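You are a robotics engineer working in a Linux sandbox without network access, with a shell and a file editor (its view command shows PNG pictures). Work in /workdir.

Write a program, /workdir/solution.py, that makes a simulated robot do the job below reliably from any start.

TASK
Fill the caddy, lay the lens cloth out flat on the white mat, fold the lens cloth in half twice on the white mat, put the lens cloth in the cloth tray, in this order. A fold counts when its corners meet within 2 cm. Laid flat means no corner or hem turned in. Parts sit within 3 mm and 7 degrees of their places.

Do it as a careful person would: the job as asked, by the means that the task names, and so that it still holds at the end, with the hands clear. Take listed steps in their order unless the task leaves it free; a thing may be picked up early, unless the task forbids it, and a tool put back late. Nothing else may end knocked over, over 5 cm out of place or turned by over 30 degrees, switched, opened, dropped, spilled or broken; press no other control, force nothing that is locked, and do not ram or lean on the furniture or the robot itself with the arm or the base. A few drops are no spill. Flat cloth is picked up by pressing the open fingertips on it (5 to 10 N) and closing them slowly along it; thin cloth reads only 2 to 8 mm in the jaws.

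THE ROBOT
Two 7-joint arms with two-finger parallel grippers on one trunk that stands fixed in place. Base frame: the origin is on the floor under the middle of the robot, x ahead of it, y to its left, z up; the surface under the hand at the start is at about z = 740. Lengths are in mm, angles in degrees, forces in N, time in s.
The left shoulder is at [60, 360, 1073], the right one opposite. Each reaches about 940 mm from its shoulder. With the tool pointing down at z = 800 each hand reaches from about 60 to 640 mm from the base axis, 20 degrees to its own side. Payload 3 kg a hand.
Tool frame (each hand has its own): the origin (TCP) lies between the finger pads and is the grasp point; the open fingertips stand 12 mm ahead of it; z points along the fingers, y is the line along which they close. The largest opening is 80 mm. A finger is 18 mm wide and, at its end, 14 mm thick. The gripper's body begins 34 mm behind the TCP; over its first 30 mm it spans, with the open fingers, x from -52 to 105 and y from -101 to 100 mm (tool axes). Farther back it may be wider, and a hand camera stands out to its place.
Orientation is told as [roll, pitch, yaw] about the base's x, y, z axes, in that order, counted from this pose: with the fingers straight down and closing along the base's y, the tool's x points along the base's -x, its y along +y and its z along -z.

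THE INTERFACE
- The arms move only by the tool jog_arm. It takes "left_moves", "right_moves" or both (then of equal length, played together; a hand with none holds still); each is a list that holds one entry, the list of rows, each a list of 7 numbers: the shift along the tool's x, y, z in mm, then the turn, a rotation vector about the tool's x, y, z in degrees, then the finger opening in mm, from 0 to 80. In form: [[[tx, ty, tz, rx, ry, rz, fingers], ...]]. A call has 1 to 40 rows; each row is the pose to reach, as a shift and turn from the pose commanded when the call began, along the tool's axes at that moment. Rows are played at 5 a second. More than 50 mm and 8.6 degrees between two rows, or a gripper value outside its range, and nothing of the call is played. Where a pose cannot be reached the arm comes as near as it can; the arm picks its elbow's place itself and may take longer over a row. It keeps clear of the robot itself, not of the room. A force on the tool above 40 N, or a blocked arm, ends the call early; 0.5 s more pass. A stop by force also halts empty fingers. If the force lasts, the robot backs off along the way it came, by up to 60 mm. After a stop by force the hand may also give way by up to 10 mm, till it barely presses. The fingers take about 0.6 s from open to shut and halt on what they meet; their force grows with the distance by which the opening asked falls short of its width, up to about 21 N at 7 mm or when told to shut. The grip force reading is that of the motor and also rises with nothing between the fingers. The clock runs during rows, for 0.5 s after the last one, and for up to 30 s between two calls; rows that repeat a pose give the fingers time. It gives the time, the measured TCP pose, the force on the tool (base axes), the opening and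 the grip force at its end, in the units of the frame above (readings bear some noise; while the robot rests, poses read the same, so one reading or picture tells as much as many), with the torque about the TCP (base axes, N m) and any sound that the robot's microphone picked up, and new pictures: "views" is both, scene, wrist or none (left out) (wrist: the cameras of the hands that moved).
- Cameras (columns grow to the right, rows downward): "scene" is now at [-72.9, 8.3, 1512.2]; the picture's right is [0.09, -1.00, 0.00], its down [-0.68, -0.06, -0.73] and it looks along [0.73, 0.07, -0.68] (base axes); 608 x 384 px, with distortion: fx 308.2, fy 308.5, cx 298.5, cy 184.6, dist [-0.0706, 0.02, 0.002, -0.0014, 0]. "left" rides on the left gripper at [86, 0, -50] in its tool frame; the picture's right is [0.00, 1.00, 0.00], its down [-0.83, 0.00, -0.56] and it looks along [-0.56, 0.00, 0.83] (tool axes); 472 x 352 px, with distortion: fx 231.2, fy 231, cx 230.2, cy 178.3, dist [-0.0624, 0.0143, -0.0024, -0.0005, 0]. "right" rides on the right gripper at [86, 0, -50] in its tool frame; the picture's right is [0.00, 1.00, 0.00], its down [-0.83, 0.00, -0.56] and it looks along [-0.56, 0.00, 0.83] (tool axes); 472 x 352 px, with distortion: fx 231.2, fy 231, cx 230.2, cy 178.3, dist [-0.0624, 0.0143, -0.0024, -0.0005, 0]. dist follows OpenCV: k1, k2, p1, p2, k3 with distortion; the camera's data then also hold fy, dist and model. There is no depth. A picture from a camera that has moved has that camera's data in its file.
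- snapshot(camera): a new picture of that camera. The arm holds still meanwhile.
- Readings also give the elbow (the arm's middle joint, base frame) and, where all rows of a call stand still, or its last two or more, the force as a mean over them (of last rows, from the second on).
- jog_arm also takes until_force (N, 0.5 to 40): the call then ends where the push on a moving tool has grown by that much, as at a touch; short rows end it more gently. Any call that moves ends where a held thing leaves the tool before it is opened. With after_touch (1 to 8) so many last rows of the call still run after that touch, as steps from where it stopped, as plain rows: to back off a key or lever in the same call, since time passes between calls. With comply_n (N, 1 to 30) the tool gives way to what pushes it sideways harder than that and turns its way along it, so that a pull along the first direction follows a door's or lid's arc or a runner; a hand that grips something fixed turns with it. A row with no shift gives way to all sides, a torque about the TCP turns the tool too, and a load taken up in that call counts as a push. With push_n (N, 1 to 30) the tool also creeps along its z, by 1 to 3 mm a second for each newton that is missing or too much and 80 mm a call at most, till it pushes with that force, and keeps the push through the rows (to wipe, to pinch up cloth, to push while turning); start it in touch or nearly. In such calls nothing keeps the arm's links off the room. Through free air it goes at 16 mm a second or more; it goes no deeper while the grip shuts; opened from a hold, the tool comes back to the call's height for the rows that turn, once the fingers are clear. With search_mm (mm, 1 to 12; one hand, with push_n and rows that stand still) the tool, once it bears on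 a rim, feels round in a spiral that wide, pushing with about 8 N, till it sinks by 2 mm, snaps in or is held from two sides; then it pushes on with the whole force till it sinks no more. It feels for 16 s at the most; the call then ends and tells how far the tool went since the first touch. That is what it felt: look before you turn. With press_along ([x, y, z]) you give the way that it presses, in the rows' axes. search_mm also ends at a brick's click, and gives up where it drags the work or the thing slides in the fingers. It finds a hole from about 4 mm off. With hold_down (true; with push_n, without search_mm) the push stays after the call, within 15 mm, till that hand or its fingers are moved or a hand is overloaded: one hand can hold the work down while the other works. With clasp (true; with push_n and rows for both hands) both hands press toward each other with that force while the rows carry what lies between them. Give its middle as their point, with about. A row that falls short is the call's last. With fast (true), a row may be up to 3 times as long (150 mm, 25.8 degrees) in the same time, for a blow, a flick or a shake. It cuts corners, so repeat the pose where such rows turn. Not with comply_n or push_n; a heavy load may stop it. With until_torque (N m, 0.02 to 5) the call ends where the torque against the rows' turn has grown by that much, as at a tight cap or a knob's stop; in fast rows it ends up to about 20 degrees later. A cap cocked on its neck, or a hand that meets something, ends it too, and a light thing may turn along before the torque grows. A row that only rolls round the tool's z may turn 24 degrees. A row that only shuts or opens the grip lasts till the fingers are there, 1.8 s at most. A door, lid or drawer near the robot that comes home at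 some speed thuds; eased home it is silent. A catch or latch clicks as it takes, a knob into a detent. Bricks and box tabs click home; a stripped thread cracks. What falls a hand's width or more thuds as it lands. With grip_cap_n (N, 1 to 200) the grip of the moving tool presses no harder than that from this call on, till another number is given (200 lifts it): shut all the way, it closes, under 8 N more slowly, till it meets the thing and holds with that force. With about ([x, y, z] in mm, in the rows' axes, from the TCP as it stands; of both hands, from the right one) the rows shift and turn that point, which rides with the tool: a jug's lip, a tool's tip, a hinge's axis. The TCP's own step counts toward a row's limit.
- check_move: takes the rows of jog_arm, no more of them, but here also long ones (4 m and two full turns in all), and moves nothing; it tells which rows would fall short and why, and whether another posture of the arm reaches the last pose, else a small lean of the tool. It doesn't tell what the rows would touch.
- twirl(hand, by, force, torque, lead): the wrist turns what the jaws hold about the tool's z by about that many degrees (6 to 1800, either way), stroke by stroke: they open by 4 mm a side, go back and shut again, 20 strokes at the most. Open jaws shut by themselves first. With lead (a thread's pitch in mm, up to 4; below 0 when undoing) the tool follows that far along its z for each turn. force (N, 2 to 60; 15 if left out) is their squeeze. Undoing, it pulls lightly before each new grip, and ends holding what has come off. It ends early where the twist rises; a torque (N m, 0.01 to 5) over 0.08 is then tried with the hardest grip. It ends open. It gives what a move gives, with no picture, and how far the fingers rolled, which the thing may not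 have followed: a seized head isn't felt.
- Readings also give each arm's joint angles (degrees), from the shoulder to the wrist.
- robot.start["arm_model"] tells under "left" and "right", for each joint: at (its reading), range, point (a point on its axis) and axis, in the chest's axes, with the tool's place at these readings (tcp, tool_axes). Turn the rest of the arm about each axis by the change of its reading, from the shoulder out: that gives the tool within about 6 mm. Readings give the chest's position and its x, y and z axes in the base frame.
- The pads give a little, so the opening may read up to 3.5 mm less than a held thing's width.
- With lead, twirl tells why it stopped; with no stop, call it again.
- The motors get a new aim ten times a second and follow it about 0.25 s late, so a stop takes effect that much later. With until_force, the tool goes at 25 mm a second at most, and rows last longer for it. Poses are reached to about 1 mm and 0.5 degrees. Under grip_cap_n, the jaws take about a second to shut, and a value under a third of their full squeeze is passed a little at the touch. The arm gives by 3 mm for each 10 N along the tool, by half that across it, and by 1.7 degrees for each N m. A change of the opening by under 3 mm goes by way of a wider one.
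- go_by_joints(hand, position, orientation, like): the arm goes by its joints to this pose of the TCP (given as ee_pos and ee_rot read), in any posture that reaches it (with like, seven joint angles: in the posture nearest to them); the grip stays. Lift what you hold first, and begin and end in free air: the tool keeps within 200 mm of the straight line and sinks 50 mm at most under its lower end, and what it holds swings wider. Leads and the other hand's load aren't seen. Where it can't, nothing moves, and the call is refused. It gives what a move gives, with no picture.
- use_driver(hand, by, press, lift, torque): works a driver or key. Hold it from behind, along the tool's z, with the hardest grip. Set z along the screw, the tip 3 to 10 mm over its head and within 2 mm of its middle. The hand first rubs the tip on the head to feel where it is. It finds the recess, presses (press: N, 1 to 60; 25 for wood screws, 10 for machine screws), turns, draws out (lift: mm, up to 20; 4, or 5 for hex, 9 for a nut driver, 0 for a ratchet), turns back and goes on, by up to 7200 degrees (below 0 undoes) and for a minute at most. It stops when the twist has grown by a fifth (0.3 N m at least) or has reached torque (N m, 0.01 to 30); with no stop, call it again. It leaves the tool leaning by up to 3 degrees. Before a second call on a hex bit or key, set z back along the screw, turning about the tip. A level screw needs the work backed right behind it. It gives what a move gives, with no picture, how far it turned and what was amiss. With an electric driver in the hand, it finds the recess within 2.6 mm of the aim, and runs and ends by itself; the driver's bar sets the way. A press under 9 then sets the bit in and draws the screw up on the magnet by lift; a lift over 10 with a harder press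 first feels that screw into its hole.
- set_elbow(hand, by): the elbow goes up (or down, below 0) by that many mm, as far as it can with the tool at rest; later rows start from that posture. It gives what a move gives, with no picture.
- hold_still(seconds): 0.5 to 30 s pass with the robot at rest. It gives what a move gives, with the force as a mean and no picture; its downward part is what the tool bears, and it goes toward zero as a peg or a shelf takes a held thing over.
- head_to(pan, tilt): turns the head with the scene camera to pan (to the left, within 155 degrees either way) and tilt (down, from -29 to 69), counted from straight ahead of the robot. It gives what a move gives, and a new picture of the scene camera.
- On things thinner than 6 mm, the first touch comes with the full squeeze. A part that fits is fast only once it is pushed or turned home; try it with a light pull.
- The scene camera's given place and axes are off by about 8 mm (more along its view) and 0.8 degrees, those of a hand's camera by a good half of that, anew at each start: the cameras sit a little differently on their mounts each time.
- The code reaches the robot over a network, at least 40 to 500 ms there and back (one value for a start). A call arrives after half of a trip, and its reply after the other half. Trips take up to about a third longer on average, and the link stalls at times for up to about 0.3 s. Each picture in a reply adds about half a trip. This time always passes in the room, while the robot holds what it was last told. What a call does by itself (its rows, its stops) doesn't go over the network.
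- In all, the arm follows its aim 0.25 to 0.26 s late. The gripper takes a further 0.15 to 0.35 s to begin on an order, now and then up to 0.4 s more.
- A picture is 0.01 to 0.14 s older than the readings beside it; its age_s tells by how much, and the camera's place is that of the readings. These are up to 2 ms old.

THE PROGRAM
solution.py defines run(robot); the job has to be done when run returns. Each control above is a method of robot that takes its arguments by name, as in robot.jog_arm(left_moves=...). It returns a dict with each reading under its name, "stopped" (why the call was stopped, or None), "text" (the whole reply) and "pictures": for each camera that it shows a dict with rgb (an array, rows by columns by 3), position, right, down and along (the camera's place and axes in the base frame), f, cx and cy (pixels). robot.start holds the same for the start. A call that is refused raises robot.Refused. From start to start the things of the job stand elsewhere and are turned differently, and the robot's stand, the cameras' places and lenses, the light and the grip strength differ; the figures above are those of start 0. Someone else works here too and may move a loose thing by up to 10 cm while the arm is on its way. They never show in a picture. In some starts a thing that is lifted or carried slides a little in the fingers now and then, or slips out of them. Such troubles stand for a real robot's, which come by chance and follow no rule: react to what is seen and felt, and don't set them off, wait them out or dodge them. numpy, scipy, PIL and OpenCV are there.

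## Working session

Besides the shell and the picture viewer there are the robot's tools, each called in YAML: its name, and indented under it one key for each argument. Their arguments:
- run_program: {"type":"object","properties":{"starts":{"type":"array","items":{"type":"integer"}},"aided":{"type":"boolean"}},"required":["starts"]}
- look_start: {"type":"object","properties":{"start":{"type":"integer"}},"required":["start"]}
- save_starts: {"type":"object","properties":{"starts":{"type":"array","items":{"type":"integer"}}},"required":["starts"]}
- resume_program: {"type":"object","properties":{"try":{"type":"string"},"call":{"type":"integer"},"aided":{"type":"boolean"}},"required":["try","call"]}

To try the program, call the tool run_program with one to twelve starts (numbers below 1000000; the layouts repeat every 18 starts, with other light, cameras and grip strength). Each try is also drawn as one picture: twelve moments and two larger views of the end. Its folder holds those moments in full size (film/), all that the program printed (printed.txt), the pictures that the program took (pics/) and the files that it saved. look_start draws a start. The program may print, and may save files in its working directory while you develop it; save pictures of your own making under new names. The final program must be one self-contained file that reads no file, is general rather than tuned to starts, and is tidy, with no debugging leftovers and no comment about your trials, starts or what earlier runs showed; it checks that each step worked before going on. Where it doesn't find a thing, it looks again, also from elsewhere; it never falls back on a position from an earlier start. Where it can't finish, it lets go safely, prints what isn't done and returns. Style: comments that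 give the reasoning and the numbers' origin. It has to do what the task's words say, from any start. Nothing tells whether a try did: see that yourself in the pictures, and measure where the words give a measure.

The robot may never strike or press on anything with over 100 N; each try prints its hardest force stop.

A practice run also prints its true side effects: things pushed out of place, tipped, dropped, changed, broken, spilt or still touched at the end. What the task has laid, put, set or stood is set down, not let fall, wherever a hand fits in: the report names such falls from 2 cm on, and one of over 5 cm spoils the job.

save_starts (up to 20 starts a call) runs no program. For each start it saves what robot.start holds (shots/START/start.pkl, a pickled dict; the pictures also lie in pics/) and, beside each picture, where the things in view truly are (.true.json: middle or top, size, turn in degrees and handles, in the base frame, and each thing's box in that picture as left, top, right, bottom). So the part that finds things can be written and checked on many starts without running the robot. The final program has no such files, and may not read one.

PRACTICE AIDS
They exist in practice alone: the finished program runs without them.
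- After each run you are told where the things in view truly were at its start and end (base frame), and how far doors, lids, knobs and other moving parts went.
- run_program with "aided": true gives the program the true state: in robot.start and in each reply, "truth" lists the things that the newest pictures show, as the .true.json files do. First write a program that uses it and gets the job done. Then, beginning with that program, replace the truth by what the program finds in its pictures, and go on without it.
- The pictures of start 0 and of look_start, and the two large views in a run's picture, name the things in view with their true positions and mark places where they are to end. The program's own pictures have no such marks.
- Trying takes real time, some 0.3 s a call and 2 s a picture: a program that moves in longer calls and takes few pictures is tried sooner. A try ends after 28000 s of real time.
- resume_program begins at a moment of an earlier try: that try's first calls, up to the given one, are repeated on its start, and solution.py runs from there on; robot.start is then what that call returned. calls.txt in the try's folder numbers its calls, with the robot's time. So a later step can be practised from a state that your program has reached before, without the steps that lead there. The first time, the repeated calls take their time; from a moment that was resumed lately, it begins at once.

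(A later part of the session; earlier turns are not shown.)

```bash
cd /workdir; cat src/80_cloth.py
```

```text
# --------------------------------------------------------------------------------- handling the cloth

class Mishap(Exception):
    """A try that has come to nothing. The cloth is put down and taken as it then lies."""


class Handling:
    """The moves that all work on the cloth is made of."""

    EMPTY = 1.15        # shut jaws read up to 1.0, with cloth between them 1.5 or more
    HOVER = 900.0       # at this height the hand passes over the filled caddy

    def __init__(self, bench):
        self.bench, self.arms, self.mat = bench, bench.arms, bench.mat
        self.holding = set()
        # The flat cloth's place: 7 inside the mat's near edge for the reach, and as far from the caddy as can be.
        room = (self.mat.side - CLOTH_SIDE) / 2
        caddy_side = np.sign(bench.obstacles[:, 1].mean() - self.mat.middle[1])
        self.place = self.mat.middle + [7 - room, caddy_side * (10 - room)]
        # Till then it may lie 40 farther from the caddy, if that is nearer to the middle between the arms.
        self.lane = min(self.place[1], self.place[1] - 40 * caddy_side, key=abs)
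        self.near_hand = "left" if self.mat.middle[1] > 0 else "right"      # the one on the mat's side

    # ---- poses

    def fits(self, hand, p):
        """Whether the arm reaches the pose with room between the hand and the table, and the caddy."""
        return (spare_reach(hand, p) >= 6 and palm_height(p) >= MAT_TOP + 6 and yaw_room(hand, p) >= -10
                and all(hand_gap(p, 60, self.bench.obstacles, part) >= 8 for part in (BODY, BRACKET)))

    def touching(self, hand, xy, yaws, z=CLOTH_TOP):
        """The most upright pose with both fingertips on the cloth at xy; None if there is none. It leans only about
        the line along which the fingers close, so that they press alike."""
        for lean, yaw in itertools.product(range(0, 39, 2), yaws):
            p = on_edge(xy, z, yaw, lean * heading(yaw) * np.sign(heading(yaw) @ outward(hand, xy)))
            if self.fits(hand, p):
                return p
        return None

    def far_yaws(self, hand, xy):
        """Camera outside, for work near by; else with the camera turned up, which lets the hand lean farthest."""
        return [-90 * SIDE[hand]] + [azimuth(outward(hand, xy)) - a * SIDE[hand] for a in (180, 160, 195, 140)]

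    def facing(self, middle, gap, z, tilt=0.0):
        """Poses gap apart across the table, with each camera on the outside, where there is room for it."""
        return {h: within_reach(h, pose(middle + np.array([0, SIDE[h] * gap / 2]), z, -90 * SIDE[h],
                                        (0, -tilt * SIDE[h]))) for h in HANDS}

    def raised(self, hand, z=HOVER):
        return at_height(self.arms.aim[hand], max(self.arms.aim[hand][2], z))

    # ---- moves

    def carry(self, ways, **options):
        """Plays a move that has to run to its end, with the cloth still in the hands that hold it."""
        self.check(self.arms.move(ways, **options))

    def together(self, *stations, **options):
        self.carry({h: [s[h] for s in stations] for h in stations[0]}, **options)

    def check(self, done=True):
        empty = {h for h in self.holding if self.arms.width(h) < self.EMPTY}
        self.holding -= empty
        if empty or not done:
            raise Mishap("the cloth is not in the fingers" if empty else self.arms.reply["stopped"])

    def come_down(self, poses, opening, short=7.0):
        """Brings the hands to just above these poses. Two hands take up their stance apart and then close in."""
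        if any(p is None for p in poses.values()):
            raise Mishap("the cloth is out of reach")
        apart = 110 * (len(poses) - 1)
        self.together({h: self.raised(h) for h in poses},
                      {h: (shifted(at_height(p, self.HOVER + 30), y=apart * SIDE[h]), opening) for h, p in poses.items()},
                      {h: at_height(p, self.HOVER) for h, p in poses.items()},
                      {h: shifted(p, z=40) for h, p in poses.items()},
                      {h: shifted(p, z=short) for h, p in poses.items()}, rest=1)
        self.arms.sync(poses)

    def lift(self, hands, height, way=(0.0, 0.0), step=20.0):
        self.together({h: shifted(self.arms.aim[h], *way, height) for h in hands}, step=step, rest=1)
        self.arms.sync(hands)

    def pinch(self, takes, opening=48.0, force=7.5):
        """Presses the open fingertips on the cloth and closes them slowly along it. With an opening under 44 the
        cloth would not rise between them."""
        self.come_down(takes, opening)
        openings = [opening] * 6 + list(np.arange(opening - 4, 0, -4)) + [0, 0, 0]
        done = self.arms.play({h: [(self.arms.aim[h], w) for w in openings] for h in takes}, push_n=force)
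        self.holding |= set(takes)
        self.check(done)

    def release(self, hands):
        self.holding -= set(hands)
        self.arms.grip({h: 48 for h in hands}, rows=2)
        self.lift(hands, 110, step=30)

    def put_down(self):
        """After a mishap: lays what a hand still holds on the mat, and raises the open hands."""
        arms = self.arms
        holders = [h for h in HANDS if arms.width(h) >= self.EMPTY and h in self.holding]
        holder = holders[0] if holders and max(arms.aim[h][2] for h in holders) > MAT_TOP + 60 else None
        self.holding = set()
        free = [h for h in HANDS if h != holder]
        arms.grip({h: max(arms.opening[h], 48) for h in free}, rows=2)
        arms.move({h: [self.raised(h), shifted(self.raised(h), y=120 * SIDE[h])] for h in free}, step=30, rest=1)
        arms.sync(HANDS)
        if holder:
            self.bench.park(*free)
            way = [within_reach(holder, pose(self.place + [x, 0], z, -90 * SIDE[holder]))
                   for x, z in ((20, max(arms.aim[holder][2], 1000)), (20, 900), (-50, MAT_TOP + 45))]
            arms.go(holder, *way, step=30)
            arms.grip({holder: 70}, rows=2)
            arms.go(holder, self.raised(holder), step=30)

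    # ---- looking

    def view_from_above(self, hand, xy, yaw=0.0, beside=None):
        """The camera stands 340 over the table, and the whole flat cloth shows clear of the fingers. An empty other
        hand goes out of the way, to its own side of xy or of beside."""
        arms, other = self.arms, OTHER[hand]
        ways = {hand: within_reach(hand, pose(xy - 90 * heading(yaw), 1030, yaw))}
        if not self.holding:
            ways[other] = pose((460, (xy if beside is None else beside)[1] + 400 * SIDE[other]), 1030, -20 * SIDE[other])
        # Hands that have worked side by side part before they turn.
        apart = 110 * (dist(arms.aim[hand][:3], arms.aim[other][:3]) < 300)
        self.carry({h: [self.raised(h), shifted(self.raised(h), y=apart * SIDE[h]), (p, 80)] for h, p in ways.items()},
                   rest=2)
        return self.bench.look(hand)

    def find(self, near):
        """The cloth's outline from straight above. If it is not near that place, the head and the hands look round."""
        def places():
            yield near
            self.bench.park(*HANDS)
            from_head = Shape(self.bench.look("scene"))
            if from_head.found:
                yield from_head.middle
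            yield from (self.mat.middle + [-60, aside] for aside in (0, -300, 300, -550))

        for xy in places():
            for _ in range(3):
                shape = Shape(self.view_from_above("right" if xy[1] < 0 else "left", xy))
                if not shape.found or shape.whole and dist(shape.middle, xy) < 90:
                    break
                xy = shape.middle - [25 * (not shape.whole), 0]
            if shape.found:
                return shape
        raise Trouble("the lens cloth was not found")


class Spreading(Handling):
    """Lays the cloth out flat.

    The lowest point of a hanging cloth is a corner, and the lowest point under that one is the opposite corner. Held
    by both, the cloth is laid down as a triangle, whose tip is a neighbour of either. Hung from two neighbours it
    opens out. A corner taken in the air may be twisted, so the cloth is laid once more by the two free ones. What
    rucks are left are then drawn out with the fingertips.
    """

    INSET = (42.0, 18.0)        # a pinch this far from two hems has both fingertips wholly on the cloth

    def __init__(self, bench):
        super().__init__(bench)
        self.drags, self.relays = 0, 0

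    def spread(self, shape):
        """One step toward a flat cloth, chosen by how it lies. Gives where it lies then."""
        if shape.is_oblong(240, 300, 0.88) and self.drags < 5:
            self.drags += 1
            return self.iron(shape)
        self.drags = 0
        takes = self.hem_grips(shape)
        if takes and self.relays < 2:
            self.relays += 1
            return self.lay_away(self.take_hem(*takes))
        self.relays = 0
        gap = self.hold_neighbours(self.hold_diagonal(self.gather(shape)))
        end = np.array([self.mat.middle[0] - 190, self.lane])
        self.lay_toward(gap - 4, CLOTH_SIDE - 25, end)
        self.release(HANDS)
        return end + [90, 0]

    def gather(self, shape):
        """Takes hold of the cloth where it is broadest, away from the table's edge. Gives the hand."""
        _, xy = shape.grid.peak((np.minimum(shape.depth, 40) + shape.grid.xy[..., 0] / 50) * (shape.depth > 0))
        hand = "right" if xy[1] < 60 else "left"
        self.pinch({hand: self.touching(hand, xy, self.far_yaws(hand, xy), CLOTH_TOP + 4)}, opening=72, force=5)
        self.lift([hand], 80, step=15)
        return hand

    def take_lowest(self, holder):
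        """The other hand takes the lowest point from the side; both end level with each other."""
        arms, hand = self.arms, OTHER[holder]
        # Between the shoulders, but over the mat, should the cloth slip.
        spot = np.array([self.mat.middle[0] - 60, np.clip(0, self.mat.middle[1] - 130, self.mat.middle[1] + 50)])
        top = within_reach(holder, pose(spot, 1200, -90 * SIDE[holder]))
        yaw = azimuth(outward(hand, spot)) - 25 * SIDE[hand]

        def aside(point, back, across=0.0):
            # Leaning by 60 the camera looks level, and the palm passes the cloth above the tip.
            return pose(point[:2] - back * heading(yaw) + across * SIDE[hand] * heading(yaw + 90), point[2], yaw,
                        60 * heading(yaw))

        middle = lifted(spot, 980)
        self.carry({holder: [within_reach(holder, at_height(arms.aim[holder], 1170)), top],
                    hand: [(self.raised(hand, 1000), 80), aside(middle, 190, 130)]}, rest=4)
        views = [self.bench.look(hand)]
        self.carry({hand: [aside(middle, 200, -30)]}, rest=2)
        for last in (False, True):
            views.append(self.bench.look(hand))
            found = hanging_tip(views, top)
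            # The diagonal is 396 long, so no tip hangs lower than that, nor far from the plumb line.
            if found is None or found[0][2] < 815 or dist(found[0][:2], spot) > 130:
                raise Mishap("the hanging cloth's tip was not seen")
            grip = found[1]
            if not last:
                self.carry({hand: [aside(grip + [0, 0, 25], 130)]}, rest=2)
        self.carry({hand: [aside(grip, 70), aside(grip, -2)]}, step=25, rest=1)
        arms.grip({hand: 0}, rows=2)
        self.holding.add(hand)
        self.check()
        # On an arc, so that the hands keep their distance.
        gap = np.clip(dist(top[:3], grip) - 25, 170, 320)
        ends = self.facing(spot, gap, 1120, 10)
        vias = {h: (arms.aim[h] + ends[h]) / 2 for h in HANDS}
        between = vias[hand][:3] - vias[holder][:3]
        wider = unit(between) * (gap - np.linalg.norm(between)) / 2
        self.together({hand: shifted(vias[hand], *wider), holder: shifted(vias[holder], *-wider)}, ends, step=35)

    def drop_end(self, hand):
        self.holding.discard(hand)
        self.arms.grip({hand: 80}, rows=2)
        self.carry({hand: [shifted(self.arms.aim[hand], y=110 * SIDE[hand], z=20)]})

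    def stretch(self, most):
        """Draws the hands apart till the cloth between them is taut, and gives their distance then."""
        left, right = (self.arms.aim[h] for h in HANDS)
        step = unit(left[:3] - right[:3]) * (most - dist(left[:3], right[:3])) / 2
        taut = not self.arms.move({"left": [shifted(left, *step)], "right": [shifted(right, *-step)]},
                                  step=2.5, until_force=2.5)
        self.check()
        return dist(*(self.arms.aim[h][:3] for h in HANDS)) if taut else np.inf

    def hold_diagonal(self, holder):
        """Gives the distance between the grips: near opposite corners they are 355 to 380 apart, else under 325."""
        self.take_lowest(holder)
        for _ in range(3):
            self.drop_end(holder)
            holder = OTHER[holder]
            self.take_lowest(holder)
            gap = self.stretch(410)
            if 335 < gap < np.inf:
                return gap
        raise Mishap("no two opposite corners were found")

    def lay_toward(self, gap, depth, end):
        """Lays the hanging cloth down while drawing it toward the robot. Its lower edge has to meet the mat at a
        flat angle, or it would be rolled under."""
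        stations = [(depth + 50, depth + 40), (depth + 50, depth + 8), (depth - 10, depth - 25), (25, 45), (0, 24)]
        self.together(*[self.facing(end + [x, 0], gap, MAT_TOP + z, 8) for x, z in stations], step=30, rest=1)

    def hold_neighbours(self, gap):
        """From the diagonal hold: lays the triangle, and one hand changes over to the upper layer's tip."""
        hand, holder = self.near_hand, OTHER[self.near_hand]
        middle = np.array([self.mat.middle[0] - 140, np.clip(0, self.place[1] - 80, self.place[1] + 80)])
        self.lay_toward(gap - 6, 205, middle)
        self.release([hand])
        shape = Shape(self.view_from_above(hand, middle + [90, 20 * SIDE[hand]], -80 * SIDE[hand]))
        if shape.share < 0.3:
            raise Mishap("the cloth does not lie as a triangle")
        tip = shape.rim[shape.rim[:, 0] > shape.rim[:, 0].max() - 5].mean(0)
        to_free, to_held = (unit(middle + [0, SIDE[h] * gap / 2] - tip) for h in (hand, holder))
        take = self.touching(hand, tip + 52 * to_free + 30 * to_held, [azimuth(to_held)])
        self.pinch({hand: take}, opening=60)
        self.lift([hand], 30, 20 * to_held)
        self.together(self.facing(middle + [60, 40 * SIDE[holder]], 200, 900, 10),
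                      self.facing(middle + [90, 0], 200, 1110, 10), step=30, rest=1)
        self.arms.sync(HANDS)
        gap = self.stretch(300)
        if gap == np.inf:
            raise Mishap("the hands do not hold one hem")
        return gap

    def hem_grips(self, shape):
        """Poses for pinching both corners of a hem that runs across, and the way into the cloth; None if there are
        none. Corners on the near side may lie under a fold unless most of the cloth is open."""
        for left, right, inward in sorted(shape.hems(), key=lambda hem: hem[2][0] > 0):
            along = unit(right - left)
            if abs(along[0]) < 0.6 and (inward[0] < 0 or shape.share > 0.7):
                takes = {h: self.touching(h, corner + self.INSET[0] * inward + self.INSET[1] * SIDE[h] * along,
                                          [azimuth(along) + 90 - 90 * SIDE[h]]) for h, corner in zip(HANDS, (left, right))}
                if all(p is not None for p in takes.values()):
                    return takes, inward
        return None

    def take_hem(self, takes, inward):
        """Pinches the two corners of a hem and lifts the cloth clear. Gives the distance between the grips."""
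        self.pinch(takes)
        gap = dist(*(p[:2] + TIP * axes(p)[:2, 2] for p in takes.values()))
        self.lift(HANDS, 80, 40 * inward)
        self.together(self.facing([self.place[0] - 50, self.lane], gap, 1060), step=35, rest=2)
        return gap

    def lay_away(self, gap):
        """Lays the hanging cloth down away from the robot, as near to its place as the hands reach."""
        depth = CLOTH_SIDE - self.INSET[0]
        end = np.array([self.place[0] + CLOTH_SIDE / 2 - self.INSET[0], self.lane])
        while not all(np.linalg.norm(p[4:]) < 13 and self.fits(h, p)
                      for h, p in self.facing(end, gap, MAT_TOP + 22).items()) and end[0] > self.place[0]:
            end[0] -= 4
        stations = [(depth + 45, depth + 40), (depth + 45, depth + 8), (depth - 15, depth - 25), (15, 60), (0, 45), (0, 22)]
        self.together(*[self.facing(end - [x, 0], gap, MAT_TOP + z) for x, z in stations], step=25, rest=1)
        self.release(HANDS)
        return end + [self.INSET[0] - CLOTH_SIDE / 2, 0]

    def iron(self, shape):
        """Slides the cloth by the two corners of one hem, which draws out the rucks behind them. The far corners
        take it to its place; if it is there already, the near ones take it 50 back."""
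        half = CLOTH_SIDE / 2
        end = 1 if shape.middle[0] + shape.size[0] / 2 < self.place[0] + half - 18 else -1
        # The cloth lags 8 behind the fingertips.
        goal = self.place + [8 if end > 0 else min(-50, shape.middle[0] - shape.size[0] / 2 + half - 45 - self.place[0]), 0]
        goal[0] = max(goal[0], self.place[0] - 65)
        starts, ends = {}, {}
        for hand in HANDS:
            corner = np.array([end, SIDE[hand]])
            for inset in sorted(spread((40, 5), (20, 5)) + [60, 40], key=sum):
                start = shape.at(*corner * (shape.size / 2 - inset))
                finish = goal + corner * ([half, half + 1] - inset)
                far = finish if end > 0 else start
                p = shape.grid.value(shape.depth, start[None])[0] > 14 and [self.touching(hand, far, self.far_yaws(hand, far))]
                if p and p[0] is not None:
                    starts[hand], ends[hand] = (shifted(p[0], *(xy - far)) for xy in (start, finish))
                    break
            else:
                raise Mishap("the cloth's corners are out of reach")
        self.drag(starts, ends)
        return goal

    def drag(self, starts, ends, force=4.0):
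        """Presses the shut fingertips on the cloth and slides it along. They move the top layer alone."""
        arms = self.arms
        self.come_down(starts, 0, short=5)
        count = int(max(dist(starts[h][:2], ends[h][:2]) for h in HANDS) / 8) + 2
        shares = [0] * 5 + list(np.linspace(0, 1, count)[1:]) + [1]
        self.check(arms.play({h: [(arms.aim[h] + share * (ends[h] - starts[h]), 0) for share in shares] for h in HANDS},
                             push_n=force))
        self.lift(HANDS, 50, step=25)
```

```bash
cd /workdir; cat src/00_head.py src/10_arms.py src/50_bench.py src/70_sheet.py src/99_main.py
```

```text
"""Fill the lens-cleaning caddy, lay the lens cloth flat on the mat, fold it twice and put it in its tray.

Lengths are in mm, angles in degrees, forces in N, places in the base frame.
"""
import itertools

import cv2
import numpy as np
from scipy import ndimage
from scipy.optimize import least_squares, minimize
from scipy.spatial.distance import cdist
from scipy.spatial.transform import Rotation


class Trouble(Exception):
    """A step that cannot be finished."""


def unit(v):
    v = np.asarray(v, float)
    return v / max(np.linalg.norm(v), 1e-9)


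def heading(degrees):
    return np.array([np.cos(np.radians(degrees)), np.sin(np.radians(degrees))])


def azimuth(v):
    return float(np.degrees(np.arctan2(v[1], v[0])))


def wrap(degrees, period=360.0):
    return (degrees + period / 2) % period - period / 2


def left_of(v):
    return np.array([-v[1], v[0]])


def dist(a, b):
    return float(np.linalg.norm(np.asarray(a, float) - np.asarray(b, float)))


# ---------------------------------------------------------------------------------------------- arms
#
# A pose is [x, y, z, yaw, lean_x, lean_y]: the tool points down, is turned by yaw about the vertical, and its
# fingers then swing toward the lean vector by that vector's length. The hand camera looks toward the azimuth
# "yaw" and the fingers close across it. Yaw is never wrapped, so straight lines between poses wind the wrist
# in a known way.

HANDS = ("left", "right")
SIDE = {"left": 1.0, "right": -1.0}
OTHER = {"left": "right", "right": "left"}
SHOULDER = {h: np.array([60.0, 360.0 * SIDE[h], 1073.0]) for h in HANDS}
DOWN = np.diag([-1.0, 1.0, -1.0])
TIP = 12.0              # the fingertips stand this far ahead of the TCP
# Sections of a finger from its tip back: tool z, half its width, and how far its inner and outer faces lie outside
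# the pad's plane. The tip's figures are the task's, the flare behind the pad was read from the hand cameras.
FINGER = ((12.0, 9.0, 0.0, 14.0), (-9.0, 9.0, 0.0, 16.0), (-34.0, 11.0, 6.0, 30.0))
PALM = ((-52.0, 105.0), (-101.0, 101.0), (-200.0, -34.0))      # the task's figures, taken on up to the wrist
# Within that box the hand is a flat body and, as the pictures show, a narrow bracket with the camera.
BODY, BRACKET = ((-52.0, 52.0), *PALM[1:]), (PALM[0], (-28.0, 28.0), PALM[2])
# From the arm model: shoulder to wrist centre at full stretch, and the wrist centre's offsets from the TCP.
STRETCH, WRIST_BACK, WRIST_ASIDE = 719.0, 207.0, 88.0
# The last joint turns from -209 to 119, so yaw may differ this much from the arm's own azimuth (left arm;
# the right one is its mirror image). 20 degrees are kept in hand, since the elbow's place shifts the limit.
YAW_RANGE = (-189.0, 99.0)


def pose(xy, z, yaw=0.0, lean=(0.0, 0.0)):
    return np.array([xy[0], xy[1], z, yaw, lean[0], lean[1]], float)


def shifted(p, x=0.0, y=0.0, z=0.0):
    return p + [x, y, z, 0, 0, 0]


def at_height(p, z):
    return shifted(p, z=z - p[2])


def swing(lean):
    return Rotation.from_rotvec([lean[1], -lean[0], 0.0], degrees=True).as_matrix()


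def axes(p):
    """The tool's x, y and z as columns."""
    c, s = heading(p[3])
    return swing(p[4:]) @ np.array([[c, -s, 0], [s, c, 0], [0, 0, 1]]) @ DOWN


def pose_of(position, rotation, near_yaw):
    z = rotation[:, 2]
    lean = unit(z[:2]) * np.degrees(np.arccos(np.clip(-z[2], -1, 1)))
    yaw = azimuth((swing(lean).T @ rotation @ DOWN)[:, 0])
    return np.array([*position, near_yaw + wrap(yaw - near_yaw), *lean])


def tipped(p, pivot, toward, degrees):
    """The pose turned about a pivot, so that what stood upright leans that way."""
    turn = swing(-degrees * np.asarray(toward))
    return pose_of(pivot + turn @ (p[:3] - pivot), turn @ axes(p), p[3])


def spun(p, pivot, degrees):
    """The pose turned about the vertical through a pivot."""
    return pose(pivot + turned(p[:2] - pivot, degrees), p[2], p[3] + degrees, turned(p[4:], degrees))


def on_edge(xy, z, yaw, lean):
    """The pose that has the fingertips' low edge at this point, or their middle if they are level."""
    p = pose(xy, z, yaw, lean)
    tool = axes(p)
    return shifted(p, *-(tool @ [-FINGER[0][1] * np.sign(round(tool[2, 0], 2)), 0, TIP]))


def outward(hand, xy):
    return unit(np.asarray(xy[:2]) - SHOULDER[hand][:2])


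def spare_reach(hand, p):
    """How much farther the arm could stretch at this pose; below 0 it falls short."""
    z = axes(p)[:, 2]
    to_shoulder = SHOULDER[hand] - (p[:3] - WRIST_BACK * z)
    along = to_shoulder @ z
    return STRETCH - np.hypot(along, np.linalg.norm(to_shoulder - along * z) - WRIST_ASIDE)


def yaw_room(hand, p):
    """Degrees left before the wrist's stop."""
    turn = SIDE[hand] * (p[3] - azimuth(outward(hand, p)))
    return min(turn - YAW_RANGE[0], YAW_RANGE[1] - turn)


def within_reach(hand, p, spare=15.0, most=70.0):
    """The pose, leaned outward just as far as the reach needs."""
    q = p.copy()
    while spare_reach(hand, q) < spare and np.linalg.norm(q[4:]) < most:
        q[4:] += outward(hand, q)
    return q


def hand_gap(p, opening, points, palm=PALM):
    """The least room between the hand and these points; below 0 they would touch."""
    q = (points - p[:3]) @ axes(p)
    heights, half, inner, outer = np.array(FINGER[::-1]).T
    x, y, z = abs(q[:, 0]), abs(q[:, 1]) - opening / 2, q[:, 2]
    fingers = [x - np.interp(z, heights, half), np.interp(z, heights, inner) - y, y - np.interp(z, heights, outer),
               z - TIP]
    low, high = np.array(palm).T
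    return float(min(np.max(fingers, 0).min(), np.maximum(low - q, q - high).max(1).min()))


def palm_corners(p):
    return p[:3] + np.array(list(itertools.product(*PALM))) @ axes(p).T


def palm_height(p):
    return palm_corners(p)[:, 2].min()


class Arms:
    """Moves the hands through poses and keeps the newest readings."""

    def __init__(self, robot):
        self.robot = robot
        self.reply = robot.start
        self.aim = {h: np.zeros(6) for h in HANDS}
        self.opening = {h: float(np.clip(robot.start[h + "_gripper_width"], 0, 80)) for h in HANDS}
        self.sync(HANDS)

    def measured(self, hand):
        rotation = Rotation.from_euler("xyz", self.reply[hand + "_ee_rot"], degrees=True).as_matrix() @ DOWN
        return pose_of(self.reply[hand + "_ee_pos"], rotation, self.aim[hand][3])

    def width(self, hand):
        return self.reply[hand + "_gripper_width"]

    def force(self, hand):
        return np.array(self.reply[hand + "_force"], float)

    def move(self, ways, step=45.0, turn=8.0, rest=0, **options):
        """ways: for each hand a list of poses, or of (pose, opening); both lists are played in step.

        step and turn are the most that a row may shift and turn, rest the number of rows that stand still at
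        the end. Tells whether the way was played to its end.
        """
        rows = {h: [(self.aim[h], self.opening[h])] for h in ways}
        for leg in zip(*ways.values()):
            goals = {h: w if isinstance(w, tuple) else (w, rows[h][-1][1]) for h, w in zip(ways, leg)}
            gaps = {h: goals[h][0] - rows[h][-1][0] for h in ways}
            count = max(max(np.linalg.norm(d[:3]) / step, (abs(d[3]) + np.linalg.norm(d[4:])) / turn, 1)
                        for d in gaps.values())
            count = int(np.ceil(count - 1e-6))
            for h in ways:
                start = rows[h][-1][0]
                rows[h] += [(start + gaps[h] * (i + 1) / count, goals[h][1]) for i in range(count)]
        return self.play({h: r[1:] + r[-1:] * rest for h, r in rows.items()}, **options)

    def play(self, rows, **options):
        """Plays (pose, opening) rows, in as many calls as it takes."""
        while any(rows.values()):
            moves = {h: self._relative(h, r[:40]) for h, r in rows.items()}
            count = min(len(m) for m in moves.values())
            self.reply = self.robot.jog_arm(**{h + "_moves": [m[:count]] for h, m in moves.items()}, **options)
            for h in rows:
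                goal, self.opening[h] = rows[h][count - 1]
                self.aim[h] = goal.copy()
                # After a stop, a push or a pose out of reach the robot aims at where the tool has got to.
                astray = dist(self.measured(h)[:3], goal[:3]) > 12
                if self.reply["stopped"] or "push_n" in options or astray:
                    self.aim[h] = self.measured(h)
            if self.reply["stopped"]:
                return False
            rows = {h: r[count:] for h, r in rows.items()}
        return True

    def _relative(self, hand, rows):
        """Rows in the tool's axes, as far as a rotation vector tells them without doubt (under a half turn)."""
        start, base, out = self.aim[hand], axes(self.aim[hand]), []
        for p, opening in rows:
            turn = Rotation.from_matrix(base.T @ axes(p)).as_rotvec(degrees=True)
            if np.linalg.norm(turn) > 165:
                break
            out.append([float(v) for v in (*(base.T @ (p[:3] - start[:3])), *turn, np.clip(opening, 0, 80))])
        return out

    def go(self, hand, *way, **options):
        return self.move({hand: list(way)}, **options)

    def trim(self, hand, goal):
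        """Takes out what is left between the resting tool and the goal."""
        for _ in range(2):
            now = self.measured(hand)
            if dist(now[:3], goal[:3]) < 0.4 and dist(now[3:], goal[3:]) < 0.4:
                break
            self.aim[hand] = now
            self.go(hand, goal, rest=2)
        self.aim[hand] = goal.copy()

    def sync(self, hands):
        """Takes the aim from the readings. After a push they agree only once the tool is in free air again."""
        for hand in hands:
            self.aim[hand] = self.measured(hand)

    def grip(self, openings, rows=3, **options):
        """Sets the fingers of one hand or of both, with the tool standing still."""
        return self.play({h: [(self.aim[h], w)] * rows for h, w in openings.items()}, **options)

    def wait(self, seconds):
        self.reply = self.robot.hold_still(seconds=seconds)


# ------------------------------------------------------------------------------------------ the bench

class Bench:
    """What all steps share: the arms, the cameras, the mat and the tray."""

    def __init__(self, robot):
        self.robot, self.arms = robot, Arms(robot)
        self.mounts = {name: np.zeros(6) for name in (*HANDS, "scene")}
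        self.whites = {name: np.full(3, 200.0) for name in self.mounts}
        self.mat, self.tray, self.first_views = None, None, []
        self.obstacles = np.zeros((0, 3))       # points on the filled caddy

    def look(self, name):
        picture = self.robot.snapshot(camera=name)["pictures"][name]
        hand = (self.arms.measured(name), self.arms.width(name)) if name in HANDS else ()
        return View(name, picture, self.mounts, self.whites, *hand)

    def rest_pose(self, hand):
        """Beside the table's front corner, where the arm hides nothing from the head."""
        return pose((400, 650 * SIDE[hand]), 1050)

    def park(self, *hands):
        self.arms.move({h: [at_height(self.arms.aim[h], max(self.arms.aim[h][2], 950)), self.rest_pose(h)]
                        for h in hands})

    def ground(self, xy):
        return MAT_TOP if self.mat.beyond(xy) < 0 else TABLE

    def survey(self):
        """Finds the mat, and learns from it where the cameras truly sit and how they show white."""
        self.arms.move({h: [(self.rest_pose(h), 80)] for h in HANDS})
        for head in (None, (0, 43), (30, 43), (-30, 43)):
            if head:
                self.robot.head_to(pan=head[0], tilt=head[1])
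            scene = self.look("scene")
            from_head = find_mat([scene])
            if from_head is None:
                continue
            views = [scene] + self.mat_views(from_head)
            from_hands = find_mat(views[1:])
            if from_hands is not None:
                for name in self.whites:
                    self.whites[name] = mat_white([v for v in views if v.name == name], from_hands)
                self.mat = calibrate(views, {"scene": from_head, "left": from_hands, "right": from_hands})
                self.tray = find_tray(views)
                if self.mat is not None and self.tray is not None:
                    self.first_views = views
                    return
            self.park(*HANDS)
        raise Trouble("the white mat and the tray were not found")

    def mat_views(self, mat):
        """Each hand looks at the mat from its side and from the front; the left, which needs the finest aim for
        the caddy, looks across it the other way too."""
        def over(hand, ahead, aside, z, yaw):
            return within_reach(hand, pose(mat.middle + [ahead, aside * SIDE[hand]], z, yaw * SIDE[hand]))

        views = []
        for place in ((-80, 190, 970, -90), (-140, 220, 1000, 0)):
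            self.arms.move({h: [over(h, *place)] for h in HANDS}, rest=4)
            views += [self.look(h) for h in HANDS]
        across = over("left", -50, 40, 960, 75 + azimuth(outward("left", mat.middle)))
        self.arms.move({"left": [across], "right": [self.rest_pose("right")]}, rest=4)
        return views + [self.look("left")]


# ------------------------------------------------------------------------------------ seeing the cloth

CLOTH_SIDE = 280.0      # as measured on the cloth lying flat
CLOTH_TOP = MAT_TOP + 2.0


class Shape:
    """The cloth's outline on the table, as one picture shows it.

    middle, turn and size are those of the smallest rectangle round it; size[0] runs ahead and size[1] across.
    """

    def __init__(self, view, z=CLOTH_TOP):
        self.grid = Grid((400, -800), (1080, 800), 2.0)
        shown = self.grid.of(view, view.mask("clear"), z) > 0.99
        yellow = self.grid.of(view, view.mask("yellow"), z) * shown
        labels, _ = ndimage.label(ndimage.binary_opening(ndimage.gaussian_filter(yellow, 0.7) > 0.5))
        self.mask = ndimage.binary_fill_holes(labels == 1 + np.argmax(np.bincount(labels.ravel(), minlength=2)[1:]))
        self.points = self.grid.xy[self.mask]
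        self.share = len(self.points) * (self.grid.cell / CLOTH_SIDE) ** 2      # of the flat cloth's area
        self.found = self.share > 0.08
        if self.found:
            self.whole = shown[ndimage.binary_dilation(self.mask, iterations=2)].all()
            self.depth = ndimage.distance_transform_edt(self.mask) * self.grid.cell
            rings, _ = cv2.findContours(self.mask.astype(np.uint8), cv2.RETR_EXTERNAL, cv2.CHAIN_APPROX_NONE)
            self.rim = self.grid.place(rings[0][:, 0, ::-1])
            self.turn = wrap(cv2.minAreaRect(self.rim.astype(np.float32))[2], 90)
            local = turned(self.rim, -self.turn)
            self.middle = turned((local.min(0) + local.max(0)) / 2, self.turn)
            self.size = np.ptp(local, axis=0) + self.grid.cell

    def at(self, ahead, left):
        return self.middle + turned([ahead, left], self.turn)

    def span(self, way, aside=0.0):
        """Where the outline begins and ends on a line along way that passes aside of the middle."""
        offsets = self.points - self.middle
        along = offsets[abs(offsets @ left_of(way) - aside) < 12] @ way
        return np.percentile(along, [0.5, 99.5]) + [-1, 1] if len(along) else np.zeros(2)

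    def blunt(self):
        """The most that a corner of the rectangle lacks, as the leg of the triangle that is cut off."""
        local = turned(self.rim - self.middle, -self.turn)
        return self.size.sum() / 2 - min((local @ way).max() for way in ((1, 1), (1, -1), (-1, 1), (-1, -1)))

    def is_oblong(self, least, most, fill):
        return bool(np.all((least <= self.size) & (self.size <= most))
                    and self.share * CLOTH_SIDE ** 2 >= fill * self.size.prod())

    def corners(self):
        """The outline's sharp points: their places, the ways into the cloth from them and their angles."""
        radius = 40.0
        disc = spread((radius, 2), (radius, 2))
        disc = disc[np.linalg.norm(disc, axis=1) <= radius]
        filled = self.grid.value(self.mask, self.rim[:, None] + disc)
        angles = 360 * filled.mean(1)
        sharpest = ndimage.minimum_filter1d(angles, 25, mode="wrap")
        found = []
        for i in np.flatnonzero((angles == sharpest) & (angles < 150)):
            if all(dist(self.rim[i], other[0]) > 20 for other in found):
                found.append((self.rim[i], unit(filled[i] @ disc), angles[i]))
        return found

    def hems(self):
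        """Pairs of square corners with a whole side of the cloth between them, best first: the left corner, the
        right one and the way into the cloth."""
        found = []
        for (a, into_a, angle_a), (b, into_b, angle_b) in itertools.combinations(self.corners(), 2):
            along = unit(b - a)
            inward = left_of(along) * np.sign(left_of(along) @ (into_a + into_b))
            skew = max(abs(wrap(azimuth(into) - azimuth(inward + way)))
                       for into, way in ((into_a, along), (into_b, -along)))
            outside = np.max((a - self.rim) @ inward)
            # In turn: the side's length, the corners' angles, their directions, and cloth beyond the hem.
            flaws = np.array([abs(dist(a, b) - CLOTH_SIDE) / 35, max(abs(angle_a - 98), abs(angle_b - 98)) / 30,
                              skew / 28, outside / 25])
            if flaws.max() < 1:
                found.append((flaws.sum(), *((a, b) if a[1] > b[1] else (b, a)), inward))
        return [f[1:] for f in sorted(found, key=lambda f: f[0])]


def hanging_tip(views, top):
    """The lowest point of the cloth that hangs from top, and the cloth's middle 20 above that; None if there is none.

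    Space that any picture shows to be free of yellow is carved away. What stays is close to the cloth round its
    lowest point, if one camera is about level with that.
    """
    cell = 3.0
    space = top[:3] + spread((150, cell), (150, cell))[:, None] @ np.eye(3)[:2] + np.outer(
        np.arange(-60, TABLE - top[2], -cell), [0, 0, 1])
    kept, shown = np.ones(space.shape[:2], bool), np.zeros(space.shape[:2])
    for view in views:
        pixels = view.pixels(space[kept])
        clear = sample(view.mask("clear"), pixels) > 0.99
        shown[kept] += clear
        kept[kept] = ~clear | (sample(ndimage.maximum_filter(view.mask("yellow"), 3), pixels) > 0.3)
    side = int(np.sqrt(len(space)))
    labels, _ = ndimage.label((kept & (shown >= 2)).reshape(side, side, -1), np.ones((3, 3, 3)))
    sizes = np.bincount(labels.ravel(), minlength=2)[1:]
    if sizes.max() < 100:
        return None
    cloth = space[labels.reshape(kept.shape) == 1 + sizes.argmax()]
    low = np.sort(cloth[:, 2])[3]
    tip = cloth[cloth[:, 2] <= low + cell].mean(0)
    slice_ = cloth[(abs(cloth[:, 2] - low - 20) < 7) & (np.linalg.norm(cloth - tip, axis=1) < 45)]
    return tip, slice_.mean(0) if len(slice_) else tip



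def run(robot):
    bench, undone = Bench(robot), "filling the caddy, and all work on the lens cloth"
    try:
        bench.survey()
        Filling(bench).run()
        undone = "laying out, folding and stowing the lens cloth"
        Folding(bench).run()
    except (Trouble, robot.Refused) as trouble:
        print(f"Not done: {undone} ({trouble}).")
    bench.park(*HANDS)
```

```bash
cd /workdir; cat dev/cl.py dev/log.py dev/dbg.py dev/y6.py dev/y4.py dev/mk.sh dev/last.sh dev/lg.sh; cat dev/restore.py; ls; ls -d runs/* tries/* 2>/dev/null | tail -5
```

```text
# ---- cloth experiment helpers
def tc(truth):
    t=truth_of({'truth':truth},'lens cloth')
    if not t: return ''
    c=np.array(t['own_corners'],float); d=cdist(c,c)
    return f"TRUE {[[int(x) for x in q[:2]] for q in c]} sides {[int(d[i,i-1]) for i in range(4)]} max {d.max():.0f} top {t['top_z']:.0f} open {t['lies_open']}"
def desc(s,tag=''):
    if not s.found: return log(tag,'no shape')
    log(f'[{_CLOCK[0]:.0f}s c{_CLOCK[1]}] {tag} shot {len(_SHOTS)-1} a{s.share:.3f} at',s.middle.round().astype(int).tolist(),f't{s.turn:.0f}',s.size.round().astype(int).tolist(),f'blunt {s.blunt():.0f} hems {len(s.hems())}','' if s.whole else 'PART',tc(_SHOTS[-1]['truth']))
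_fi=Handling.find
def _fi2(self,near):
    s=_fi(self,near); desc(s,'SEE'); return s
Handling.find=_fi2
_ht=hanging_tip
def hanging_tip(views,top):
    r=_ht(views,top)
    if len(views)>2 or r is None: log(f'  tip shot {len(_SHOTS)-1}',r and r[0].round().astype(int).tolist())
    return r
_ca=Handling.carry
def _ca2(self,ways,**k):
    _ca(self,ways,**k)
    for h,w in ways.items():
        g=w[-1][0] if isinstance(w[-1],tuple) else w[-1]; e=self.arms.measured(h)-g
        if np.abs(e).max()>9: log(f'   c{_CLOCK[1]} off',h,g.round().astype(int).tolist(),e.round().astype(int).tolist(),[int(a) for a in self.arms.reply[h+'_joint angles']])
Handling.carry=_ca2
_pi=Handling.pinch
def _pi2(self,takes,*a,**k):
    try: _pi(self,takes,*a,**k)
    finally: log(f'  c{_CLOCK[1]} pinch',*[f'{h[0]} {self.arms.measured(h).round().astype(int).tolist()} w{self.arms.width(h)}' for h in takes])
Handling.pinch=_pi2
def _mark(cls,*names):
    for n in names:
        def mk(f,n=n):
            def g(self,*a,**k):
                log(f'  > {n} c{_CLOCK[1]}')
                try: return f(self,*a,**k)
                except Mishap as e: log(f'  MISHAP c{_CLOCK[1]} in {n}:',e,[self.arms.width(h) for h in HANDS]); raise
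            return g
        setattr(cls,n,mk(getattr(cls,n)))
_mark(Spreading,'gather','hold_diagonal','hold_neighbours','take_hem','lay_away','iron'); _mark(Folding,'fold_first','fold_second','tow')
trace(Spreading,'stretch')
def begin(robot):
    if 'left_ee_pos' not in robot.start: robot.start=robot.hold_still(seconds=.5)
    return Bench(Spy(robot))
def corners_log(b,tag,ang=90,hand='right'):
    v=b.look(hand); t=truth_of({'truth':v.truth},'lens cloth')
    if not t: log(tag,'no truth'); return
    c=np.array(t['own_corners'],float); l=turned(c[:,:2]-c[:,:2].mean(0),-ang)
    log(tag,'shot',v.shot,'along',l[:,0].round().astype(int).tolist(),'across',l[:,1].round().astype(int).tolist(),'z',c[:,2].astype(int).tolist(),'max',round(cdist(c,c).max()),'top',t['top_z'],'at',c[:,:2].mean(0).round())

_LOG=open('log.txt','w')
def log(*a):
    print(*a,file=_LOG); _LOG.flush()
def fmt(v):
    if isinstance(v,np.ndarray): return str(np.round(v,1).tolist()) if v.size<=12 else f'<{v.shape}>'
    if isinstance(v,(float,np.floating)): return f'{v:.2f}'
    if isinstance(v,(list,tuple)): return '('+', '.join(fmt(x) for x in v[:8])+')'
    if isinstance(v,dict): return '{'+', '.join(f'{k}:{fmt(x)}' for k,x in v.items())+'}'
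    if hasattr(v,'name'): return str(v.name)
    return str(v)[:60]
_CLOCK=[0,0]
def trace(cls,*names):
    for n in names:
        def mk(f,n=n):
            def g(self,*a,**k):
                r=f(self,*a,**k); log(f'[{_CLOCK[0]:.0f}s c{_CLOCK[1]}] {n}{fmt(a)} -> {fmt(r)}'); return r
            return g
        setattr(cls,n,mk(getattr(cls,n)))
class Spy:
    def __init__(s,r): s._r=r; s.start=r.start; s.Refused=r.Refused; s.last=None
    def __getattr__(s,n):
        f=getattr(s._r,n)
        def g(**k):
            r=f(**k); _CLOCK[1]+=1; s.last=r
            if isinstance(r,dict) and 'clock' in r:
                _CLOCK[0]=r['clock']
                if r.get('stopped') and 'as much as was asked' not in str(r['stopped']) : log(f'[{r["clock"]:.0f}s c{_CLOCK[1]}] !! {n} stopped: {r["stopped"]}')
                if r.get('sound'): log('   sound',r['sound'])
            return r
        return g
_look=Bench.look; _SHOTS=[]
def _look2(self,name):
    v=_look(self,name); r=self.robot.last
    _SHOTS.append(dict(name=name,pic=r['pictures'][name],tool=v.tool,opening=v.opening,truth=r.get('truth'),clock=_CLOCK[0],call=_CLOCK[1]))
    v.shot=len(_SHOTS)-1; v.truth=r.get('truth'); return v
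Bench.look=_look2
def save_all(bench):
    keep(dict(shots=_SHOTS,mounts=bench.mounts,whites=bench.whites,mat=bench.mat and (bench.mat.middle,bench.mat.turn,bench.mat.side)),'all')

# ---- development aids (never part of the final program)
import pickle, time
_T0=time.time()
def truth_of(r,name):
    for t in r.get('truth',[]) or []:
        if t['name']==name: return t
def keep(obj,name):
    pickle.dump(obj,open(name+'.pkl','wb'))
def say(arms,tag,hands=HANDS):
    r=arms.reply
    print(f"[{r['clock']:.0f}s] {tag} "+' | '.join(f"{h[0]} {np.round(arms.measured(h),1).tolist()} w{arms.width(h)} F{r[h+'_force']}" for h in hands)+(f" STOP {r['stopped']}" if r['stopped'] else ''))
def tcloth(r,tag=''):
    t=truth_of(r,'lens cloth')
    if t: print('   CLOTH',tag,[[int(v) for v in c] for c in t['own_corners']],'top',t['top_z'],'open',t['lies_open'])
    return t
def rel(truth,facing):
    c=np.array(truth_of({'truth':truth},'lens cloth')['own_corners'],float); l=turned(c[:,:2]-c[[0,3],:2].mean(0),-facing)
    return f"fwd(c1,c0,c3,c2) {(l[[1,0,3,2],0]).round().astype(int).tolist()} side {l[[1,0,3,2],1].round().astype(int).tolist()} z {c[[1,0,3,2],2].astype(int).tolist()} max {cdist(c,c).max():.0f}"
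def run(robot):
    b=begin(robot); A=b.arms; restore(b)
    try:
        f=Folding(b); s=f.find(np.array([680,80.])); xy=f.fold_second(s); s=f.find(xy); log(rel(_SHOTS[-1]['truth'],-90))
        c=f.carry
        def jaw_log(tag):
            v=b.look('right'); log(tag,v.shot,'w',A.width('right'),rel(v.truth,A.aim['right'][3]-270))
        def carry(ways,**k):
            if len(ways.get('right',[]))<15: return c(ways,**k)
            w=ways['right']; n=len(w); jaw_log('start')
            for i in range(5):
                part=w[i*n//5:(i+1)*n//5]; c({'right':part},**k); jaw_log('tow')
        f.carry=carry
        f.tow(s); s=f.find(b.tray.middle); log(b.tray.middle,b.tray.beyond(s.rim).max())
    except (Trouble,Mishap) as e: print('TROUBLE',e); b.look('left'); b.look('right')
    finally: save_all(b); print(round(time.time()-_T0))
def rel(truth,facing):
    c=np.array(truth_of({'truth':truth},'lens cloth')['own_corners'],float); l=turned(c[:,:2]-c[[0,3],:2].mean(0),-facing)
    return f"back(bot,in,in,top) {(-l[[1,0,3,2],0]).round().astype(int).tolist()} side {l[[1,0,3,2],1].round().astype(int).tolist()} max {cdist(c,c).max():.0f}"
def trial(b,f,s,opening,roll,force,out=6,still=1.0,diag=False,lean=26,dist_=85):
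    A=f.arms; hand='right'; facing=s.turn-90-45*diag; o=heading(facing)
    edge=s.span(o)[1] if not diag else ((s.rim-s.middle)@o).max()
    grip=s.middle+(edge+out-opening)*o
    take=f.towing(hand,lean,grip+opening/2*o,CLOTH_TOP+np.sin(np.radians(roll))*(opening/2+14),facing,roll)
    f.come_down({hand:take},opening,short=8)
    ws=[opening]*7+list(np.arange(opening-4,0,-4))+[0,0,0]
    rows=[(shifted(A.aim[hand],*((bf-opening)/2*o*still)),w) for w,bf in zip(ws,[opening]+ws)]
    A.play({hand:rows},push_n=force,press_along=(-axes(take)[2]).tolist()); f.holding.add(hand)
    v=b.look(hand); log(f'  shut shot {v.shot} w{A.width(hand)}',rel(v.truth,facing)); f.check()
    f.lift([hand],14); p=A.aim[hand]
    f.carry({hand:[shifted(p,*(dist_*.4*o),20),shifted(p,*(dist_*.7*o),25),shifted(p,*(dist_*o),0)]},step=20,rest=1)
    v=b.look(hand); log(f'  towed shot {v.shot}',rel(v.truth,facing))
    f.holding=set(); end=A.aim[hand]
    A.play({hand:[(shifted(end,*(x*o)),w) for x,w in ((0,8),(0,16),(4,22),(9,28),(14,28),(14,28))]}); f.lift([hand],60)
    xy=s.middle+dist_*o
    f.carry({hand:[(pose(xy-[20,0],960,180,(25,0)),80)]},rest=2); v=b.look(hand); s=Shape(v); log(f'  free shot {v.shot}',rel(v.truth,facing),s.size.round(),round(s.turn))
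    return s
VARS=[dict(opening=30,roll=1,force=12),dict(opening=40,roll=15,force=6),dict(opening=24,roll=6,force=8),dict(opening=46,roll=1,force=16)]
def run(robot):
    b=begin(robot); A=b.arms; restore(b)
    try:
        f=Folding(b); s=f.find(np.array([650,80.])); log(rel(_SHOTS[-1]['truth'],-90))
        A.go('left',b.rest_pose('left'))
        for k in VARS:
            log(k); s=trial(b,f,s,**k)
    except (Trouble,Mishap) as e: print('TROUBLE',e); b.look('right')
    finally: save_all(b); print(round(time.time()-_T0))
#!/bin/bash
cd /workdir; cat $(ls src/*.py | grep -v 99_) dev/dbg.py dev/log.py "$@" > solution.py; python3 -c "import py_compile;py_compile.compile('solution.py',doraise=True)" && python3 -m pyflakes solution.py 2>/dev/null | head
#!/bin/bash
# log and contact sheet of the newest run: last.sh cols scale ids
cd /workdir; date +%H:%M; r=$(ls runs | tail -1); echo $r; dev/lg.sh $r; python3 dev/shots.py tmp/a.png $1 $2 $r:$3
#!/bin/bash
# compact cloth log of a run
f=/workdir/runs/$1/log.txt; if grep -q '^filled' $f; then sed -n '/^filled/,$p' $f; else cat $f; fi | sed 's/\[[0-9]*s c\([0-9]*\)\] /c\1 /; s/, /,/g' | grep -v "${2:-XXXX}" | cut -c1-${W:-175}
import sys,pickle,numpy as np
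sys.path.insert(0,'/workdir/dev')
from shots import *
r=lambda a:[round(float(x),3) for x in a]
out={}
for run in sys.argv[1:]:
    d=pickle.load(open(f'/workdir/runs/{run}/all.pkl','rb')); vs,mat=load(run); t=L.find_tray(vs[:6]); cad=L.find_caddy(vs[:6],mat)
    out[run]=({k:r(v) for k,v in d['mounts'].items()},{k:r(v) for k,v in d['whites'].items()},(r(mat.middle),float(mat.turn),float(mat.side)),(r(t.middle),t.turn,190),(r(cad.middle),float(cad.turn)),float(d['shots'][0]['pic']['f']))
print(f'''
_REST={out}
def restore(b):
    f=b.robot.snapshot(camera='scene')['pictures']['scene']['f']
    mo,wh,mat,tray,cad,_=min(_REST.values(),key=lambda r:abs(r[5]-f))
    b.mounts.update({{k:np.array(v) for k,v in mo.items()}}); b.whites.update({{k:np.array(v) for k,v in wh.items()}})
    b.mat=Square(*mat); b.tray=Square(*tray); c=Caddy(np.array(cad[0]),cad[1]); parts=make_parts()
    for i,p in enumerate(parts): p.place,p.axes=lifted(c.socket(i),Caddy.FLOOR),np.eye(3)
    b.obstacles=np.concatenate([c.skin()]+[p.skin() for p in parts]); b.first_views=[b.look('scene')]
    for h in HANDS:
        if b.arms.width(h)<14: b.arms.opening[h]=0
''')
__pycache__
dev
old
pics
runs
shots
solution.py
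src
start0
tmp
runs/053_start16
runs/054_start16
runs/055_start16
runs/056_start16
runs/057_start16
```

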